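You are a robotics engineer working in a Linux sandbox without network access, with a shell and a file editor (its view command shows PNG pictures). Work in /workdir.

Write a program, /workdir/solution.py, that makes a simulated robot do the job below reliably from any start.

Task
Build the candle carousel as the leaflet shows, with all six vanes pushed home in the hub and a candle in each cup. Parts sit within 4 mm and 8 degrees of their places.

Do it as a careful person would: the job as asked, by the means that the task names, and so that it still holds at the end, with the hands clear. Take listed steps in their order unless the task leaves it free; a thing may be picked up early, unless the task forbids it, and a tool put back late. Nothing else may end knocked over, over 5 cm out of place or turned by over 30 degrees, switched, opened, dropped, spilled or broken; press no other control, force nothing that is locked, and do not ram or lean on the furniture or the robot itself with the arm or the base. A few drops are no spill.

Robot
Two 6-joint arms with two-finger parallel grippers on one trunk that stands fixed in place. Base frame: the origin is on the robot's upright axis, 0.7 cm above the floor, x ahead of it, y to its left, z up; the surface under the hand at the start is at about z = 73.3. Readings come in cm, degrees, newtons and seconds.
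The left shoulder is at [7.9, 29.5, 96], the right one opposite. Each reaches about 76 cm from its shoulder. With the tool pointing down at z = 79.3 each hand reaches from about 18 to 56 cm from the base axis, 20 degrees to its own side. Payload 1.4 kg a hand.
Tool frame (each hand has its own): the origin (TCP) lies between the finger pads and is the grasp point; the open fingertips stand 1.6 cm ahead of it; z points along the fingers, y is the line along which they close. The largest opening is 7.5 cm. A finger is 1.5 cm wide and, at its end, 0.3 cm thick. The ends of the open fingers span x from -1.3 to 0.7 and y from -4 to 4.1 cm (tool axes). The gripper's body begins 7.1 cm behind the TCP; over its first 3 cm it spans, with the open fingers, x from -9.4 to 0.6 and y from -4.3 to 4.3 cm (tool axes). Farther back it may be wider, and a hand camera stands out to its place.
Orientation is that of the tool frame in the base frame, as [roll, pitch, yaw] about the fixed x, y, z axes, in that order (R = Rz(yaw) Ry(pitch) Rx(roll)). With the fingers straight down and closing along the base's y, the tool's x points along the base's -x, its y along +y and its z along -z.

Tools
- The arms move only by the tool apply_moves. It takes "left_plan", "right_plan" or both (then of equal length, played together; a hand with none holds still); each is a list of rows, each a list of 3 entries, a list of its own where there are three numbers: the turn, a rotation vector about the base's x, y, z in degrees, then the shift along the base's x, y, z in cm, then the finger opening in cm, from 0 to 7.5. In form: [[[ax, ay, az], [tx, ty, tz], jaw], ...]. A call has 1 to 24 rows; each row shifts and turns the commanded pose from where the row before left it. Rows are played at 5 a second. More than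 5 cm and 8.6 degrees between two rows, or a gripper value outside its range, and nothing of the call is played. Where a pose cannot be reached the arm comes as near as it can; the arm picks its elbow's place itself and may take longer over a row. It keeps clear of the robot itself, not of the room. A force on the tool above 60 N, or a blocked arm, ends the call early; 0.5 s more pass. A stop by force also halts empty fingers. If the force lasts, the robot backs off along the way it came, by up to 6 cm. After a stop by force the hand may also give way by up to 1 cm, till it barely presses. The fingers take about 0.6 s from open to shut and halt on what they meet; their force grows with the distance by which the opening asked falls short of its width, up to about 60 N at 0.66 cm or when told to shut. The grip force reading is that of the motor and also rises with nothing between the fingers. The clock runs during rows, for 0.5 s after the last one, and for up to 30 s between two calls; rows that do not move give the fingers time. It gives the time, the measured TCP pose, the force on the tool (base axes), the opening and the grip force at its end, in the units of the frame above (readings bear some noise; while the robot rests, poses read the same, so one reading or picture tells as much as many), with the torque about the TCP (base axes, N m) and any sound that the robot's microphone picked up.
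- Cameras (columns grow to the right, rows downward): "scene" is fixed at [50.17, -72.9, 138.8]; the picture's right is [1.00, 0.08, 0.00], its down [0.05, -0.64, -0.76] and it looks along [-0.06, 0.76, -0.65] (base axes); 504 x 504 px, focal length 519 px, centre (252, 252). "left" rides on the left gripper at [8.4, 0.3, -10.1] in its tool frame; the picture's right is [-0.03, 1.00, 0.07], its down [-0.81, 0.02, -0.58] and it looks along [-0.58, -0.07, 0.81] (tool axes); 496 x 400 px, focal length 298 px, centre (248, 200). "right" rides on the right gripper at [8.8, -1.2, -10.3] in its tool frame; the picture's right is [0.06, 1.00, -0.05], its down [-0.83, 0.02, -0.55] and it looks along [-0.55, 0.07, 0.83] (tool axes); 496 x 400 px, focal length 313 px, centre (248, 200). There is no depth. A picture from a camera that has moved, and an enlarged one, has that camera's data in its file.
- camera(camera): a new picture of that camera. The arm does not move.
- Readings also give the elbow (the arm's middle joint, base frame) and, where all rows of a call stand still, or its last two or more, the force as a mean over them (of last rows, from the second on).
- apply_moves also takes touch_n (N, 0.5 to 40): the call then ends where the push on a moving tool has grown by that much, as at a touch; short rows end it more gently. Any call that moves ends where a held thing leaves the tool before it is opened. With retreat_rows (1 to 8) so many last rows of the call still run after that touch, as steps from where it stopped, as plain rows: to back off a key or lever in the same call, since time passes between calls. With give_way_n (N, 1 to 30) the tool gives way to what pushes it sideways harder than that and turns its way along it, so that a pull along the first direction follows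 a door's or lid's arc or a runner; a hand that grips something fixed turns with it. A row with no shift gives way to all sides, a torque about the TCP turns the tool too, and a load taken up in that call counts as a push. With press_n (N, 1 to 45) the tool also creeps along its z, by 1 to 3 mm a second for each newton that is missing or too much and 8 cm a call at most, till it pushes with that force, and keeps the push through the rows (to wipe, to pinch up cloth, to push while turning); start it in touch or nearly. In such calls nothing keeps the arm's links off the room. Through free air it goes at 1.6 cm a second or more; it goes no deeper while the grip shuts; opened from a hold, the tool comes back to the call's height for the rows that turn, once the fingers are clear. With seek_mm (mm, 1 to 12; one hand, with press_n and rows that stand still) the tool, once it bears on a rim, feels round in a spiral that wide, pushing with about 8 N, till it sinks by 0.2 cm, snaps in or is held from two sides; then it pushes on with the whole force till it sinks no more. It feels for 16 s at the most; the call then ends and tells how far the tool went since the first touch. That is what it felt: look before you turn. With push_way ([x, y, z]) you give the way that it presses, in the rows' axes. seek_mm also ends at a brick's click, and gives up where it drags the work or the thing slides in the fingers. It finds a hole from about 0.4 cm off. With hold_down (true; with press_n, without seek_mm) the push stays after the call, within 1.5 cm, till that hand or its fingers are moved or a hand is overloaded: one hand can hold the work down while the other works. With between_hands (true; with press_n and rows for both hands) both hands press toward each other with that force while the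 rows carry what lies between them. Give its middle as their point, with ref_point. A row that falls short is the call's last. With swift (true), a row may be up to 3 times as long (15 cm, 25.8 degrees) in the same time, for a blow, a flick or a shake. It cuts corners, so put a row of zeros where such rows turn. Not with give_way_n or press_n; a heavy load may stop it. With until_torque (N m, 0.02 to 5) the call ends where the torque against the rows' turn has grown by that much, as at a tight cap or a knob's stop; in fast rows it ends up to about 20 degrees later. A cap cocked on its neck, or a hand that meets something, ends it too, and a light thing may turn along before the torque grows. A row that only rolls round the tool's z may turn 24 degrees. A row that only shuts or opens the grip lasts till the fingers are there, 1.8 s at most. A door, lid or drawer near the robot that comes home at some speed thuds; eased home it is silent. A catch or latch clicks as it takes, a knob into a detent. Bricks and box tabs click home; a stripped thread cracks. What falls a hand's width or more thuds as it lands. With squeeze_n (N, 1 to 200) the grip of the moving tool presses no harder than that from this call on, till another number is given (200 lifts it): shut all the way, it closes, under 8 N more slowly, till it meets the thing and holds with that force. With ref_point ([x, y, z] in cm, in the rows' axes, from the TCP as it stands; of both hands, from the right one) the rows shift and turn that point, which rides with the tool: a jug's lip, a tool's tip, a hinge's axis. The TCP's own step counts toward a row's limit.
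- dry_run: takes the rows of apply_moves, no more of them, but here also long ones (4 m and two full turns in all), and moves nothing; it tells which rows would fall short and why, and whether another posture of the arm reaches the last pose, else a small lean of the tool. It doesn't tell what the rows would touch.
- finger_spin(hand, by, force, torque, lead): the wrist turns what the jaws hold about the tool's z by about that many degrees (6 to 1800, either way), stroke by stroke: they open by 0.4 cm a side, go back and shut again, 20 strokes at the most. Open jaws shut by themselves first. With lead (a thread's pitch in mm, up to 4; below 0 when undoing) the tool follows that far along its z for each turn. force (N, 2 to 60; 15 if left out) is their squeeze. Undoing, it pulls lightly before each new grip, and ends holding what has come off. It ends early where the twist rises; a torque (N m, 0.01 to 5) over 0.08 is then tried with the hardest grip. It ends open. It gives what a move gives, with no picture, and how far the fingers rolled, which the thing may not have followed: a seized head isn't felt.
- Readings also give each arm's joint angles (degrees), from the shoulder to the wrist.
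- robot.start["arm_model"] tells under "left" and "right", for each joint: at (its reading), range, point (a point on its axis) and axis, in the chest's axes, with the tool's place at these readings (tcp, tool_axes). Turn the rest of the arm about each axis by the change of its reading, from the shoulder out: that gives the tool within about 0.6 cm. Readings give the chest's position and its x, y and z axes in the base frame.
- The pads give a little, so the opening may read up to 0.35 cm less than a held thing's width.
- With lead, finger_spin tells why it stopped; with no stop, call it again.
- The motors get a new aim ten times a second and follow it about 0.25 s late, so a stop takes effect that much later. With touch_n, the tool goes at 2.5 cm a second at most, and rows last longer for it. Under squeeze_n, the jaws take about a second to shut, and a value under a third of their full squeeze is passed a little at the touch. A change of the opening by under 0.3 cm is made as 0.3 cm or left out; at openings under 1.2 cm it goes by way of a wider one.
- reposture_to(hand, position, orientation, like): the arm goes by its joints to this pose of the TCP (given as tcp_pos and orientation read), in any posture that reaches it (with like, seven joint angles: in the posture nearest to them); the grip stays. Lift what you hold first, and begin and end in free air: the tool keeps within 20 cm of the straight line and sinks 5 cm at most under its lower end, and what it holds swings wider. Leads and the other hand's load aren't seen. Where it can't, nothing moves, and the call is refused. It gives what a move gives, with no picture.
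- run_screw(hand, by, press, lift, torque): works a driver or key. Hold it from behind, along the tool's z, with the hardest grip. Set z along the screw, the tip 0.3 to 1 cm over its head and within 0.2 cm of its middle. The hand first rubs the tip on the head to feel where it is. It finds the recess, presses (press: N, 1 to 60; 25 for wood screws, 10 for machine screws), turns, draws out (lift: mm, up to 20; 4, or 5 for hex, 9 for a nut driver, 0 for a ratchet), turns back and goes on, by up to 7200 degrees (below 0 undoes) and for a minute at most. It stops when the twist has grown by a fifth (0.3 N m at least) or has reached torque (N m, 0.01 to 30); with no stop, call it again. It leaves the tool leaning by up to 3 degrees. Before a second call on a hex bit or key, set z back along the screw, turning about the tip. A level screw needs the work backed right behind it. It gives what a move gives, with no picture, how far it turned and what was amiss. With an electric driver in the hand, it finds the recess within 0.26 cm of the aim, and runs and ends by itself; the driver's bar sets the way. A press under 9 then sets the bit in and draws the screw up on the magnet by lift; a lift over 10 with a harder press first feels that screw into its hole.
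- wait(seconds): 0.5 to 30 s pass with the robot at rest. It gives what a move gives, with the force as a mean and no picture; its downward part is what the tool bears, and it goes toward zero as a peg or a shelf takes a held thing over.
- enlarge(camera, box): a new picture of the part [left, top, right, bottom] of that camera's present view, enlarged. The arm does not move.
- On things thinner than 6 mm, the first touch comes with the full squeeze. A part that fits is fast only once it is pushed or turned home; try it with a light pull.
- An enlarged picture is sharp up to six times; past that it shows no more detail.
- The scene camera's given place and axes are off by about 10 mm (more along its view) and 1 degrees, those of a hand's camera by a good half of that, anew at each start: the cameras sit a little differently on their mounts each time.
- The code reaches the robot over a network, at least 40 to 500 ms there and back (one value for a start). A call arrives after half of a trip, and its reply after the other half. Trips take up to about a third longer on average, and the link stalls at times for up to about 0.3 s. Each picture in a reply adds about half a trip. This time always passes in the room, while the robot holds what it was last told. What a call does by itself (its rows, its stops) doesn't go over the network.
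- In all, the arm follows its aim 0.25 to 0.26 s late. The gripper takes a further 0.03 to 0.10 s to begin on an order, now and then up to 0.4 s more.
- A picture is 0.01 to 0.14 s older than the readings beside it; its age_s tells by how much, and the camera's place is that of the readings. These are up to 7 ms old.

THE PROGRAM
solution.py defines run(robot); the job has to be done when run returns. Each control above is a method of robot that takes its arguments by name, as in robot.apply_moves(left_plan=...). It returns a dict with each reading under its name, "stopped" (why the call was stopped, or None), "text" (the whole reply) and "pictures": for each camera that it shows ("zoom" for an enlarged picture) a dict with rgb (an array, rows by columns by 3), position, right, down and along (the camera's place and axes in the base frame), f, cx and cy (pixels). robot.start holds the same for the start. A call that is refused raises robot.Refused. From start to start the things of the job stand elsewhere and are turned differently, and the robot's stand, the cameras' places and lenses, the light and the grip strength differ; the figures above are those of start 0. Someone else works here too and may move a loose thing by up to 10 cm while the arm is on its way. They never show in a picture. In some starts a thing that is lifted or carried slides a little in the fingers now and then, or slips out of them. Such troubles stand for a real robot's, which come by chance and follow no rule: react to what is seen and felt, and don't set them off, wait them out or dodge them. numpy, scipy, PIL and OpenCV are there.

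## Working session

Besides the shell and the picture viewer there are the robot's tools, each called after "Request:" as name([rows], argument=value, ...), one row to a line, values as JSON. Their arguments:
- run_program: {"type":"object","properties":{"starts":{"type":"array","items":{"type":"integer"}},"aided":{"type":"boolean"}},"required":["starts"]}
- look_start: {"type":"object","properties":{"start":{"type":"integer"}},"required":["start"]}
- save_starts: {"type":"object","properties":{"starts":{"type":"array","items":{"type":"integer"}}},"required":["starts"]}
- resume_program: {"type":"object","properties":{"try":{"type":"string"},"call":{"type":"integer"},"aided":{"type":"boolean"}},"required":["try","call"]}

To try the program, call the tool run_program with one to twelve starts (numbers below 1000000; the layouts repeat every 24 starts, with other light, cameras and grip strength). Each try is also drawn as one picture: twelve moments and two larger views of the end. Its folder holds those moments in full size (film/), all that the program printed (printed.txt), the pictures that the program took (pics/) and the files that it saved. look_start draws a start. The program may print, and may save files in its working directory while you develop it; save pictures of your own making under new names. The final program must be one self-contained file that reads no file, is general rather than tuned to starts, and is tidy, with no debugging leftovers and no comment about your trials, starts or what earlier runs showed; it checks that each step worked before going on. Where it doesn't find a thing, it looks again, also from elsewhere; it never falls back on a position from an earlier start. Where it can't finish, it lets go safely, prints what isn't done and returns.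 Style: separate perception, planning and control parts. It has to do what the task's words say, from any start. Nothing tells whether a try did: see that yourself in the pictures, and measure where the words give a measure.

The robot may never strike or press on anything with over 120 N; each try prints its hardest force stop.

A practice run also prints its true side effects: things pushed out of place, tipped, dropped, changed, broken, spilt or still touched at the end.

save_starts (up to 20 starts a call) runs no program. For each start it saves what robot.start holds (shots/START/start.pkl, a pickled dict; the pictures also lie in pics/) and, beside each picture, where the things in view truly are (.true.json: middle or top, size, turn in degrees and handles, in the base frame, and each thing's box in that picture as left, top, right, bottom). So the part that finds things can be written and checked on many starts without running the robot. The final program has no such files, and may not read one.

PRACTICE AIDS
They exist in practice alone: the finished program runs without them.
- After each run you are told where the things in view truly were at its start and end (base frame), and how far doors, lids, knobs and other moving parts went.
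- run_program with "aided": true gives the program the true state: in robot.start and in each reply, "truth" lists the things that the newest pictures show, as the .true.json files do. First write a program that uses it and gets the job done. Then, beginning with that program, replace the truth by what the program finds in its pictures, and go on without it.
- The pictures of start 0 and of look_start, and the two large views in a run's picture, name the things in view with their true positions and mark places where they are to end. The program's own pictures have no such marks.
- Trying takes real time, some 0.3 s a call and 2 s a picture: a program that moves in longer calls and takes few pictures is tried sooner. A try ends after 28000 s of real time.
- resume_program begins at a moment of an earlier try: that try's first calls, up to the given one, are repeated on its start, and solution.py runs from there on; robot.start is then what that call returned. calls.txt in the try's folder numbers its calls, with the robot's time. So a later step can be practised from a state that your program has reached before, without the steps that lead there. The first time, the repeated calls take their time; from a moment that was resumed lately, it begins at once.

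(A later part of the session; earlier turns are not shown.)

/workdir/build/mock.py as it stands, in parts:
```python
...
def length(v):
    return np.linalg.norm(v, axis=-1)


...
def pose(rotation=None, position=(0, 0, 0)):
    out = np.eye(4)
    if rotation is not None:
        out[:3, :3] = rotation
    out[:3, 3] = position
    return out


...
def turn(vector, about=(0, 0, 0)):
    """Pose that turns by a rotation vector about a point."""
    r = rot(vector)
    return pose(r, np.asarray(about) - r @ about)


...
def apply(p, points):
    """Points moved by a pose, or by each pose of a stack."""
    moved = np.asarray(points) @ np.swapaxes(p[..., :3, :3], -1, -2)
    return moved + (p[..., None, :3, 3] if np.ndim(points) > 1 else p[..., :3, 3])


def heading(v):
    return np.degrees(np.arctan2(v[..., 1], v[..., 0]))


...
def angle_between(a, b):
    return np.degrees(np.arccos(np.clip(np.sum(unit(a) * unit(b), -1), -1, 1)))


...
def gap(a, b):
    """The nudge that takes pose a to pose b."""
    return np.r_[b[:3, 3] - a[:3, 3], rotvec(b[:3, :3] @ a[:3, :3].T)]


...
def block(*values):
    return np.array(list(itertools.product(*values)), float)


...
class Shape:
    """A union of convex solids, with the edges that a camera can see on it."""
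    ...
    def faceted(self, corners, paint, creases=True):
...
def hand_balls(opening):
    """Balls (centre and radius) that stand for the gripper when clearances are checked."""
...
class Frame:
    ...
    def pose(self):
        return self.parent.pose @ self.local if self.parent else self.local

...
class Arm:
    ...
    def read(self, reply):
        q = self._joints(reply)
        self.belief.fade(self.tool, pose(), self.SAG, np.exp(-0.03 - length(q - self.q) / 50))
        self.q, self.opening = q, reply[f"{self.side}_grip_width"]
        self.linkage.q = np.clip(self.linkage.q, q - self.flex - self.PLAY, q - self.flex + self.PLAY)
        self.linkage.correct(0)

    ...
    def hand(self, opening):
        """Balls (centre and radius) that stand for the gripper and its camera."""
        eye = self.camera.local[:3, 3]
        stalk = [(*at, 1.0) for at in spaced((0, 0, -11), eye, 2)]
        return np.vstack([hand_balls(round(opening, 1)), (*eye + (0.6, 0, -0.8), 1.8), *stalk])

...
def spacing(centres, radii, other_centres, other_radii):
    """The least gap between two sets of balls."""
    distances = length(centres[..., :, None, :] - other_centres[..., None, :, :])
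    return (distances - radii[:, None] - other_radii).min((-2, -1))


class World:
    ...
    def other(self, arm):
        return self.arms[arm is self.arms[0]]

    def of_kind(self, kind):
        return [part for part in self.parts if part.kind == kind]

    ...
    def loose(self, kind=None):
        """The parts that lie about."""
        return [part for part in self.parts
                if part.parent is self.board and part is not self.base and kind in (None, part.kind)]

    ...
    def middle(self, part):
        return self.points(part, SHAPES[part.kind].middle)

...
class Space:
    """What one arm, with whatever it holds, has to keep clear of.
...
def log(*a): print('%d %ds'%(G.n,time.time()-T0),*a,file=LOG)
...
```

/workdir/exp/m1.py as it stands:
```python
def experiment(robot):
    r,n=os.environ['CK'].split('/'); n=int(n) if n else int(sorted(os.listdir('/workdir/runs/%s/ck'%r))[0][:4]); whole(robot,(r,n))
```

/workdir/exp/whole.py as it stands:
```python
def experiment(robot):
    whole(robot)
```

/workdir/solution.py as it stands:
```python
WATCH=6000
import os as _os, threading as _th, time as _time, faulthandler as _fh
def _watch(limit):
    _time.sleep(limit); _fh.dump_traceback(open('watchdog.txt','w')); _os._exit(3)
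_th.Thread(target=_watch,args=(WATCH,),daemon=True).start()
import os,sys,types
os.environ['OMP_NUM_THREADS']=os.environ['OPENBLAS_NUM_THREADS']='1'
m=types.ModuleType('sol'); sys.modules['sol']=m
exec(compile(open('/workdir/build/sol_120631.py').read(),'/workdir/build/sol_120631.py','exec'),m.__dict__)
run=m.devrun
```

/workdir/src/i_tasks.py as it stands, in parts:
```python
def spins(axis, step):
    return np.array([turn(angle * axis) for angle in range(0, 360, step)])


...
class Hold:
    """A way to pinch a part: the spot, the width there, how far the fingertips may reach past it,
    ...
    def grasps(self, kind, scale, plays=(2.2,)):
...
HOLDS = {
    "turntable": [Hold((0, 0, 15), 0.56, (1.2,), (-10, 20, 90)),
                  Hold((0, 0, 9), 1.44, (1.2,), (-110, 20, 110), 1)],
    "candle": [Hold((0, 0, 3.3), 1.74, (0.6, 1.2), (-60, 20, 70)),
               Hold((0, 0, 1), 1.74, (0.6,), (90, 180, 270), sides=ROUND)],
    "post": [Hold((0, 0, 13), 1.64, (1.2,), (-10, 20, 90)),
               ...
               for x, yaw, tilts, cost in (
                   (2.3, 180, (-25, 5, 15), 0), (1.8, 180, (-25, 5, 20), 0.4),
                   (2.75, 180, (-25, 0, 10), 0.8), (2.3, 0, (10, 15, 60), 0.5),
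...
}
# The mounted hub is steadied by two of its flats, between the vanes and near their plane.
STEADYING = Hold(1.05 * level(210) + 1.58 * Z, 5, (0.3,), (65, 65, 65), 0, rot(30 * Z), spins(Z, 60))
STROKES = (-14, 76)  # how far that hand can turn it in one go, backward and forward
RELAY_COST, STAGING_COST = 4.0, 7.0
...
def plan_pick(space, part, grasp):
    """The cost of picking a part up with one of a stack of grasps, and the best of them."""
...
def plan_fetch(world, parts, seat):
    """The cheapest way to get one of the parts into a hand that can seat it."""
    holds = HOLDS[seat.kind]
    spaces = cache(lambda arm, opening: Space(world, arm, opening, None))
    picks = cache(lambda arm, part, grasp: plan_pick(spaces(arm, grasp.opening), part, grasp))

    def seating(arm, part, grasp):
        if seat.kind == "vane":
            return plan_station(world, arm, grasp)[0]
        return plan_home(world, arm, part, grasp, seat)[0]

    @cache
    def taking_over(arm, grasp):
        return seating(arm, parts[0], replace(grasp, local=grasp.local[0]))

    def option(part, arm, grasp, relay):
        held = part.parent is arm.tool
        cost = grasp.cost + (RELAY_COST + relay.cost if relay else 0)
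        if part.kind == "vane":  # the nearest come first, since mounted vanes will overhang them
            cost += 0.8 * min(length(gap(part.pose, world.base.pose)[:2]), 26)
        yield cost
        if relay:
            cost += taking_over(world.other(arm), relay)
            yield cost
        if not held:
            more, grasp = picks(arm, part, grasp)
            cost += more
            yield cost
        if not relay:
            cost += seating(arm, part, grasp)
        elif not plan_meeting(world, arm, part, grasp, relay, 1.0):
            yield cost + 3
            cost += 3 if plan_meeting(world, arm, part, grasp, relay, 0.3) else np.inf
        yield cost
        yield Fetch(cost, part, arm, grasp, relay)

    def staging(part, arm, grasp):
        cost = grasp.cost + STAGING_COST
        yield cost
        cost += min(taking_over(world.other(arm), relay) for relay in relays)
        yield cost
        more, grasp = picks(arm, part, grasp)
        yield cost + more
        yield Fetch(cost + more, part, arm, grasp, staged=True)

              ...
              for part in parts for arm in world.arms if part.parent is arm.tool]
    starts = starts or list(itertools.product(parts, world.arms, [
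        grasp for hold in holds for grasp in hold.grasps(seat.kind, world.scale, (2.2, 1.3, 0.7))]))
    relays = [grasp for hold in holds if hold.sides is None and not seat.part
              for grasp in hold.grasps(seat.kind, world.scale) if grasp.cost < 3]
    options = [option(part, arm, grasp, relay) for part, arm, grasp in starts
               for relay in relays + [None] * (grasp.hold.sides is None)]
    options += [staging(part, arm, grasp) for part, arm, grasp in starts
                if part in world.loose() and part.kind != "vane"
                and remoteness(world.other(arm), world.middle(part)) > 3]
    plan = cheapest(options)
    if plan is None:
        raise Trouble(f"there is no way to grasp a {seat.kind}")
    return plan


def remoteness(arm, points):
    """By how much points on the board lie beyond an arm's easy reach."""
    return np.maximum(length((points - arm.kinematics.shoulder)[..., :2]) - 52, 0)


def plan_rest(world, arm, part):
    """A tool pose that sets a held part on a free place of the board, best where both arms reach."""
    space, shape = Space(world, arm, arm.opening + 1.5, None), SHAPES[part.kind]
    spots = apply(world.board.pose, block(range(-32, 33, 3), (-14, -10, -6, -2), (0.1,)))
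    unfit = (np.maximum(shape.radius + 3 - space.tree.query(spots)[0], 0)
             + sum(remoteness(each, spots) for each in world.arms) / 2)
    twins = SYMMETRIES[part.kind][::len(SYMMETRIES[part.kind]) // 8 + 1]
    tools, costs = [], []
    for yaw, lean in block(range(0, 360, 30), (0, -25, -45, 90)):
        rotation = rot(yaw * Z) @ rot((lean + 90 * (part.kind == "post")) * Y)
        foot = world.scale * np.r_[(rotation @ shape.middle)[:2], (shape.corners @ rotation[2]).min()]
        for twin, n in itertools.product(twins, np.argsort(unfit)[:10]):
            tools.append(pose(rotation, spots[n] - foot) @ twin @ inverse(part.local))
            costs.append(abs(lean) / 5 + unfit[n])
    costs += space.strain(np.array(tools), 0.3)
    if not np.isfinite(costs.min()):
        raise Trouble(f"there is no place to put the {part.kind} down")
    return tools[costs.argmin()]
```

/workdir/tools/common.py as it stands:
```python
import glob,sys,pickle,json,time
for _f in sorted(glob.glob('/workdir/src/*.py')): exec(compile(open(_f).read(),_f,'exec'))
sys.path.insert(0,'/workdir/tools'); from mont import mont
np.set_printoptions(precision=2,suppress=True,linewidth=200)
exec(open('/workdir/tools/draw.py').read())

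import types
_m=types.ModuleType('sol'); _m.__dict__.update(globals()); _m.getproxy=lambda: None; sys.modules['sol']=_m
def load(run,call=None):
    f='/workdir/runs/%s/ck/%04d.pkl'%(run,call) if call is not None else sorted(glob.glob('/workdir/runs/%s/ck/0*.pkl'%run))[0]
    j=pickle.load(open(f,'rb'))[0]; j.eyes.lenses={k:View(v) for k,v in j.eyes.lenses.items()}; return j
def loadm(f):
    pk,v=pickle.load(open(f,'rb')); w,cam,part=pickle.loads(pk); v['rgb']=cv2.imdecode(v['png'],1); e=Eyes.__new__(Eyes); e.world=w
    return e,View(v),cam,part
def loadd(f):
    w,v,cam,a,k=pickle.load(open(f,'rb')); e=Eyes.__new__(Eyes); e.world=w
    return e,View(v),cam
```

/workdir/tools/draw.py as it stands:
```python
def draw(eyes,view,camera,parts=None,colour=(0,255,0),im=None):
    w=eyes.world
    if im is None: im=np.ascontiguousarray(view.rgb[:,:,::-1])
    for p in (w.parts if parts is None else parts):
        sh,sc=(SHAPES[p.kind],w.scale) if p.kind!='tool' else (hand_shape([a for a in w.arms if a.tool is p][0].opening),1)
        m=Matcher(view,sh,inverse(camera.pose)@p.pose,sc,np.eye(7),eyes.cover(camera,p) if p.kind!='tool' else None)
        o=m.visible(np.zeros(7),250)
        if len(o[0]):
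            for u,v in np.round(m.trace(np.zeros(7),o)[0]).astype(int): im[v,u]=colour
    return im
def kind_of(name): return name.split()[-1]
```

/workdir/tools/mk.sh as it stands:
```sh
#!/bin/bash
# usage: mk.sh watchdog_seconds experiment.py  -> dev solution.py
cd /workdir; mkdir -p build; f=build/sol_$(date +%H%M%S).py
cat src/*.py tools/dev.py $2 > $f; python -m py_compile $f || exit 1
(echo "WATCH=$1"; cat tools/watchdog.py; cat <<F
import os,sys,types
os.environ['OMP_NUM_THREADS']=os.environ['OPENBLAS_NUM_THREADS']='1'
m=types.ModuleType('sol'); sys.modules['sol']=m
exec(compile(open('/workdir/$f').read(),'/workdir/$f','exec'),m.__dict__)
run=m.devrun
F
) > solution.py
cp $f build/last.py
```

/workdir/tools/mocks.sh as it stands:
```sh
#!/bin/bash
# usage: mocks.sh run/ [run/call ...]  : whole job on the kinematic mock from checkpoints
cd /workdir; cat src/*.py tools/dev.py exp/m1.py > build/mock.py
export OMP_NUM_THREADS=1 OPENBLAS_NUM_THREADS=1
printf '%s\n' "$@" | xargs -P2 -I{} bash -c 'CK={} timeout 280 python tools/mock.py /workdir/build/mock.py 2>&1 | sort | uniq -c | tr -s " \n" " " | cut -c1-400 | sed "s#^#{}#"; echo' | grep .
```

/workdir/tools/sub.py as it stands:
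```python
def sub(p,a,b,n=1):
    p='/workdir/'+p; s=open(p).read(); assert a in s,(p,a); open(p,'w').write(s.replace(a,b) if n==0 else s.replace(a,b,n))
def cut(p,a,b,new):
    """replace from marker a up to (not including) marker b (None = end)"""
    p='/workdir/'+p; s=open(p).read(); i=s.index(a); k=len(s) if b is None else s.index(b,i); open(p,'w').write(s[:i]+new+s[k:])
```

```bash
cd /workdir; cat > /tmp/t.py <<'E'
exec(open('/workdir/tools/common.py').read())
j=load('027_start7'); w=j.world
blade=np.vstack([block((x,),(-v,v),(-0.06,0.06)) for x,v in ((4.08,1.08),(10.275,2.135),(11.24,1.165))])
T=cKDTree(Shape().faceted(blade@rot(27*X).T,WOOD).cloud); b=hand_balls(1.1)
tk=[g for g in HOLDS['vane'][0].grasps('vane',1)]; ob=w.arms[0].hand(2.3); own=w.arms[1].hand(3.4)
for x in (1.5,1.8,2.3):
  for d in (0.45,0.9):
    out=[]
    for g in Hold((x,0,0),1.25,(d,),(15,15,45),0,rot(180*Z),np.array([turn(a*X) for a in (0,30)])).grasps('vane',1):
        c=(T.query(apply(g.local,b[:,:3]))[0]-b[:,3]).min(1)
        h=max(spacing(apply(g.local[1],own[:,:3]),own[:,3],apply(t.local,ob[:,:3]),ob[:,3]).max() for t in tk)
        out.append('%.1f/%.1f|%.1f'%(*c,h))
    print(x,d,' '.join(out))
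arm=w.arms[1]
for part in w.of_kind('vane')[2:4]:
    out=[]
    for g in Hold((1.8,0,0),1.25,(0.45,),(15,15,45),0,rot(180*Z),spins(X,15)).grasps('vane',w.scale):
        out.append(plan_pick(Space(w,arm,g.opening,None),part,g)[0])
    print(np.array(out))
E
timeout 400 python /tmp/t.py
```

```text
1.5 0.45 1.7/1.8|4.8 1.6/1.8|3.6 1.5/1.7|2.3 1.4/1.6|1.1 1.2/1.5|-0.0 1.1/1.3|-1.2 0.9/1.2|-1.5
1.5 0.9 1.5/1.7|4.4 1.5/1.6|3.2 1.4/1.5|2.0 1.2/1.4|0.8 1.0/1.3|-0.4 0.9/1.2|-1.4 0.7/1.0|-1.5
1.8 0.45 1.4/1.6|4.7 1.3/1.5|3.4 1.2/1.4|2.2 1.1/1.3|0.9 1.0/1.2|-0.2 0.9/1.1|-1.2 0.7/1.0|-1.7
1.8 0.9 1.3/1.4|4.3 1.2/1.3|3.1 1.1/1.2|1.8 1.0/1.2|0.7 0.8/1.1|-0.5 0.6/1.0|-1.4 0.5/0.8|-1.4
2.3 0.45 1.0/1.1|4.4 0.9/1.0|3.1 0.8/1.0|1.9 0.7/0.9|0.6 0.5/0.9|-0.5 0.4/0.8|-1.3 0.3/0.6|-1.5
2.3 0.9 0.8/0.9|4.0 0.7/0.9|2.8 0.6/0.8|1.5 0.5/0.7|0.4 0.5/0.6|-0.7 0.4/0.6|-1.4 0.2/0.5|-1.6
[  inf   inf   inf   inf  9.48 10.02   inf]
[inf inf inf inf inf inf inf]
```

```bash
cd /workdir; python - <<'E'
import json,glob,numpy as np
for s in (11,35,59,4,28,52,7):
    t={}
    for f in glob.glob('shots/%d/pics/*scene*.true.json'%s):
        d=json.load(open(f)); d=d if isinstance(d,list) else d.get('things',d)
        print(s,' '.join('%s%s%s'%(x['name'].split()[-1][:2],np.round(x['centre'][:2]).astype(int).tolist(),round(x.get('turn',x.get('yaw',0)))) for x in d if x['name'].split()[-1] in('vane','candle')))
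print(d[0])
E
```

```text
11 va[34, -17]131 va[49, -18]-88 va[59, -14]15 va[37, -36]179 va[40, -26]-3 va[61, -33]31 ca[65, 18]106 ca[33, 41]60 ca[36, 33]-71 ca[62, 24]40
35 va[34, -17]131 va[49, -18]-88 va[59, -14]15 va[37, -36]179 va[40, -26]-4 va[61, -33]31 ca[65, 18]101 ca[33, 41]60 ca[36, 33]-71 ca[62, 24]40
59 va[34, -17]129 va[49, -18]-88 va[59, -14]15 va[37, -36]179 va[40, -26]-4 va[61, -33]31 ca[65, 18]101 ca[33, 41]60 ca[36, 33]-71 ca[62, 24]40
4 va[31, -5]72 va[46, -4]-84 va[58, -5]-18 va[38, -24]36 va[47, -18]-84 va[59, -16]112 ca[51, 54]78 ca[56, 48]13 ca[24, 40]105 ca[42, 40]-3
28 va[31, -5]72 va[46, -4]-84 va[58, -5]-18 va[38, -24]36 va[47, -18]-84 va[59, -16]112 ca[51, 54]78 ca[56, 48]13 ca[24, 40]105 ca[42, 40]-3
52 va[31, -5]72 va[46, -4]-84 va[58, -5]-18 va[38, -24]36 va[47, -18]-84 va[59, -16]112 ca[51, 54]78 ca[56, 48]13 ca[24, 40]105 ca[42, 40]-3
7 va[40, -7]14 va[55, -2]-164 va[66, -16]-121 va[42, -26]-101 va[50, -21]-85 va[58, -20]-85 ca[43, 49]-122 ca[46, 48]171 ca[42, 36]167 ca[36, 11]-119
{'name': 'carousel turntable', 'centre': [52.6, 28.6, 84.8], 'size': [8.9, 8.9, 18.7], 'yaw': 144.0, 'tilt': 0, 'foot_top_z': [75.5, 94.2], 'box': [133, 270, 146, 297]}
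```

```bash
cd /workdir; cat > /tmp/e.py <<'E'
exec(open('/workdir/tools/sub.py').read())
p='src/i_tasks.py'
cut(p,'                   (2.3, 180,','}\n# The mounted','''                   (2.3, 180, (-25, 5, 40), 0), (1.8, 180, (-25, 5, 45), 0.4),
                   (2.75, 180, (-25, 0, 40), 1), (3.2, 180, (-25, 0, 40), 5),
                   (2.3, 0, (10, 15, 60), 0.5), (1.8, 0, (-10, 15, 60), 0.8),
                   (2.75, 0, (30, 30, 60), 1)))],
''')
sub(p,'''        cost = grasp.cost + (RELAY_COST + relay.cost if relay else 0)
        if part.kind == "vane":  # the nearest come first, since mounted vanes will overhang them
            cost += 0.8 * min(length(gap(part.pose, world.base.pose)[:2]), 26)
''','''        cost = grasp.cost + (RELAY_COST + relay.cost if relay else 0) - urgency(part)
''')
sub(p,'''        cost = grasp.cost + STAGING_COST
''','''        cost = grasp.cost + STAGING_COST * (2 if vanes else 1) - urgency(part)
''')
sub(p,'''    def seating(arm, part, grasp):
        if seat.kind == "vane":''','''    urgency = cache(lambda part: vanes * overhang(world, part.pose[:3, 3]))

    def seating(arm, part, grasp):
        if vanes:''')
sub(p,'''part, grasp))

    urgency''','''part, grasp))
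    urgency''')
sub(p,'''    holds = HOLDS[seat.kind]
''','''    holds, vanes = HOLDS[seat.kind], seat.kind == "vane"
''')
sub(p,'''                if part in world.loose() and part.kind != "vane"
                and remoteness(world.other(arm), world.middle(part)) > 3]''','''                if part.parent is world.board
                and (vanes or remoteness(world.other(arm), world.middle(part)) > 3)]''')
sub(p,'''def plan_rest(world, arm, part):
    """A tool pose that sets a held part on a free place of the board, best where both arms reach."""''','''def overhang(world, points):
    """How much mounted vanes will hinder a hand at points on the board."""
    return 0.8 * np.maximum(26 - length((points - world.base.pose[:3, 3])[..., :2]), 0)


def plan_rest(world, arm, part):
    """A tool pose that sets a held part on a free place of the board, where it is easily taken."""''')
sub(p,'''    unfit = (np.maximum(shape.radius + 3 - space.tree.query(spots)[0], 0)
             + sum(remoteness(each, spots) for each in world.arms) / 2)
''','''    unfit = np.maximum(shape.radius + 3 - space.tree.query(spots)[0], 0) + remoteness(arm, spots) / 2
    unfit += (overhang(world, spots) if part.kind == "vane" else remoteness(world.other(arm), spots)) / 2
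''')
E
python /tmp/e.py; cat > tools/plans.sh <<'E'
#!/bin/bash
for s in "$@"; do echo -n "$s: "; grep -h "PLAN" /tmp/mock/${s%/*}/log.txt | cut -d' ' -f5- | sed -E 's/relay //; s/None //;s/\(9.4, 0, 0\) /B/; s/\(.*\) /R/; s/left /l/; s/right /r/; s/\.[0-9]//g'| tr '\n' ';'; echo; done
E
chmod +x tools/plans.sh; L="027_start7/ 027_start1/ 027_start2/ 027_start3/ 027_start5/ 027_start8/"; tools/mocks.sh $L; tools/plans.sh $L
```

```text
027_start1/ 1 built 1 rows 5216 pics 343 
027_start7/ 1 built 1 rows 5260 pics 339 
027_start2/ 1 built 1 rows 5414 pics 342 
027_start3/ 1 built 1 rows 5275 pics 343 
027_start8/ 1 built 1 rows 5214 pics 333 
027_start5/ 1 built 1 rows 5702 pics 343 
027_start7/: 0 l0s;0 l1s;0 l0s;0 l0s;0 l0s;0 l0s;0 l0s;5 l2s;1 l0s;10 rB2s;10 rB2s;12 rB3s;18 r6s;10 rB1s;23 rB5s;33 rB2s;
027_start1/: 0 l0s;2 r2s;1 l0s;0 l0s;6 l1s;0 l0s;0 l0s;8 lR3s;2 l0s;1 rB1s;11 rB2s;11 rB2s;11 rB1s;14 rB3s;15 rB2s;
027_start2/: 0 l0s;1 r1s;1 l0s;1 l0s;1 l0s;0 l0s;0 l0s;13 rR2s;1 r0s;2 rB1s;2 rB1s;11 rB1s;15 rB4s;16 rB3s;17 rB2s;
027_start3/: 0 l0s;2 r2s;2 l1s;1 l0s;3 l0s;1 l0s;0 l0s;8 rR3s;2 r0s;2 rB1s;8 rB1s;11 rB1s;13 rB2s;16 rB3s;23 rB3s;
027_start5/: 0 l0s;0 r0s;2 l0s;5 l1s;12 rR2s;0 l0s;0 l0s;7 r2s;1 r0s;8 rB2s;11 rB3s;14 rB6s;14 rB5s;14 rB3s;19 rB3s;
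027_start8/: 0 l0s;1 r0s;1 l0s;0 l0s;5 l1s;0 l0s;0 l0s;7 r3s;2 r0s;1 rB1s;3 rB0s;10 rB1s;11 rB1s;15 rB2s;30 rB2s;
```

```bash
cd /workdir; L="027_start9/ 027_start10/ 030_start12/ 030_start14/ 030_start16/ 030_start17/"; tools/mocks.sh $L; tools/plans.sh $L
```

```text
027_start10/ 1 built 1 rows 5378 pics 343 
027_start9/ 1 built 1 rows 5171 pics 334 
030_start12/ 1 built 1 rows 5201 pics 333 
030_start14/ 1 built 1 rows 5439 pics 344 
030_start17/ 1 built 1 rows 5268 pics 343 
030_start16/ 8 Setback: there is no way to grasp a vane. 1 ['vane'] 1 rows 4810 pics 329 
027_start9/: 0 l0s;0 l0s;0 l0s;0 l0s;0 l0s;0 l0s;0 l0s;3 l1s;1 l0s;1 rB0s;8 rB2s;10 rB1s;10 rB1s;12 rB1s;13 rB1s;
027_start10/: 0 l0s;1 r1s;0 l0s;2 l0s;2 r0s;0 l0s;0 l0s;7 lR3s;1 l0s;4 rB0s;10 rB2s;12 rB3s;14 rB5s;15 rB5s;20 rB4s;
030_start12/: 0 l0s;1 l1s;0 l0s;0 l0s;2 l0s;0 l0s;0 l0s;4 l1s;1 l0s;9 rB2s;9 rB2s;10 rB2s;12 rB5s;14 rB3s;20 rB2s;
030_start14/: 0 l0s;7 l6s;1 r1s;1 l0s;1 l0s;11 lR2s;0 l0s;0 l0s;5 l3s;2 r0s;10 rB3s;14 rB7s;15 rB7s;15 rB5s;15 rB4s;19 rB2s;
030_start16/: 0 l0s;3 l2s;0 l0s;0 l0s;1 l0s;0 l0s;0 l0s;7 lR3s;2 l0s;1 rB1s;3 rB2s;10 rB3s;10 rB2s;27 r6s;11 rB3s;
030_start17/: 0 l0s;1 r1s;1 l1s;0 l0s;1 l0s;0 l0s;0 l0s;7 rR3s;2 l0s;1 rB1s;4 rB1s;10 rB0s;10 rB0s;15 rB3s;16 rB2s;
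```

```bash
cd /workdir; cat > tools/vanes.py <<'E'
exec(open('/workdir/tools/common.py').read())
run=sys.argv[1]; kind=sys.argv[2]
j=load(run,int(sys.argv[3]) if len(sys.argv)>3 else None); w=j.world
print(run,w.base.pose[:3,3],'board',w.board.pose[:3,3],heading(w.board.pose[:3,0]))
for part in w.loose(kind):
    out=[]
    for arm in w.arms:
      best=(np.inf,)
      for hold in HOLDS[kind]:
        for g in hold.grasps(kind,w.scale,(1.3,0.7)):
                c,gg=plan_pick(cache(lambda o: Space(w,arm,o,None))(g.opening),part,g)
                if c+g.cost<best[0]: T=part.pose@gg.local; best=(float(round(c+g.cost,1)),hold.spot,round(angle_between(T[:3,2],-Z)),round(heading(T[:3,1])-90))
      out.append(best)
    print(w.middle(part),heading(part.pose[:3,0]).round(),part.pose[2,:3],out)
E
timeout 500 python tools/vanes.py 030_start16 vane; python - <<'E'
import json,glob,numpy as np
for f in glob.glob('/workdir/shots/16/pics/*scene*.true.json'):
    d=json.load(open(f)); d=d if isinstance(d,list) else d.get('things',d)
    print([(x['centre'],x['yaw'],x['tilt']) for x in d if 'vane' in x['name'].split()[-1]])
E
```

```text
030_start16 [52.04  5.76 75.16] board [52.    5.74 75.16] -84.81899118000027
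[ 52.07 -27.19  77.01] -85.0 [-0.01  0.03  1.  ] [(inf,), (2.8, (2.3, 0, 0), 2, -265)]
[ 50.78 -13.09  77.05] -85.0 [-0.01  0.04  1.  ] [(3.9, (2.3, 0, 0), 35, -85), (2.7, (2.3, 0, 0), 3, -265)]
[ 40.37 -11.18  76.9 ] -168.0 [-0.32 -0.38  0.87] [(4.8, (2.3, 0, 0), 24, 10), (3.5, (2.3, 0, 0), 35, 14)]
[ 57.6  -10.37  75.96] -81.0 [0.07 0.04 1.  ] [(19.4, (2.3, 0, 0), 33, -80), (12.3, (2.3, 0, 0), 17, -260)]
[ 42.85 -25.66  77.05] -93.0 [-0.01  0.02  1.  ] [(6.1, (1.8, 0, 0), 37, -93), (2.7, (2.3, 0, 0), 1, 87)]
[ 61.99 -29.52  75.68] -176.0 [ 0.01 -0.23  0.97] [(inf,), (8.6, (2.3, 0, 0), 30, 4)]
[([41.0, -11.2, 77.0], -168.0, 31), ([51.5, -13.1, 77.1], -85.0, 0), ([58.2, -10.4, 76.0], -81.0, 4), ([43.6, -25.7, 77.1], -93.0, 0), ([52.8, -27.2, 77.1], -85.0, 0), ([62.7, -29.5, 75.9], -176.0, 14)]
```

```bash
cd /workdir; sed -i 's/return 0.8 \* np.maximum(26 - length/return 2.5 * np.maximum(25 - length/' src/i_tasks.py; L="030_start16/ 027_start7/"; tools/mocks.sh $L; tools/plans.sh $L; tools/mk.sh 7000 exp/whole.py; timeout 200 python tools/pre.py; cat tools/watchdog.py
```

```text
027_start7/ 1 built 1 rows 5228 pics 339 
030_start16/ 1 built 1 rows 5329 pics 347 
030_start16/: 0 l0s;3 l2s;0 l0s;0 l0s;1 l0s;0 l0s;0 l0s;7 lR3s;2 l0s;-17 rB2s;-8 rB3s;-0 rB3s;10 rB1s;10 rB0s;27 r4s;11 rB1s;
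027_start7/: 0 l0s;0 l1s;0 l0s;0 l0s;0 l0s;0 l0s;0 l0s;5 l2s;1 l0s;3 r3s;10 rB1s;10 rB1s;10 rB1s;12 rB2s;23 rB5s;33 rB2s;
missing [] [True, True, True] True
mount diff [ 0.01  0.   -0.02 -0.    0.    0.  ]
import os as _os, threading as _th, time as _time, faulthandler as _fh
def _watch(limit):
    _time.sleep(limit); _fh.dump_traceback(open('watchdog.txt','w')); _os._exit(3)
_th.Thread(target=_watch,args=(WATCH,),daemon=True).start()
```

```bash
cd /workdir; tools/mk.sh 9000 exp/whole.py; df -h . | tail -1
```

```text
/dev/vda        252G  3.7G   78G   5% /
```

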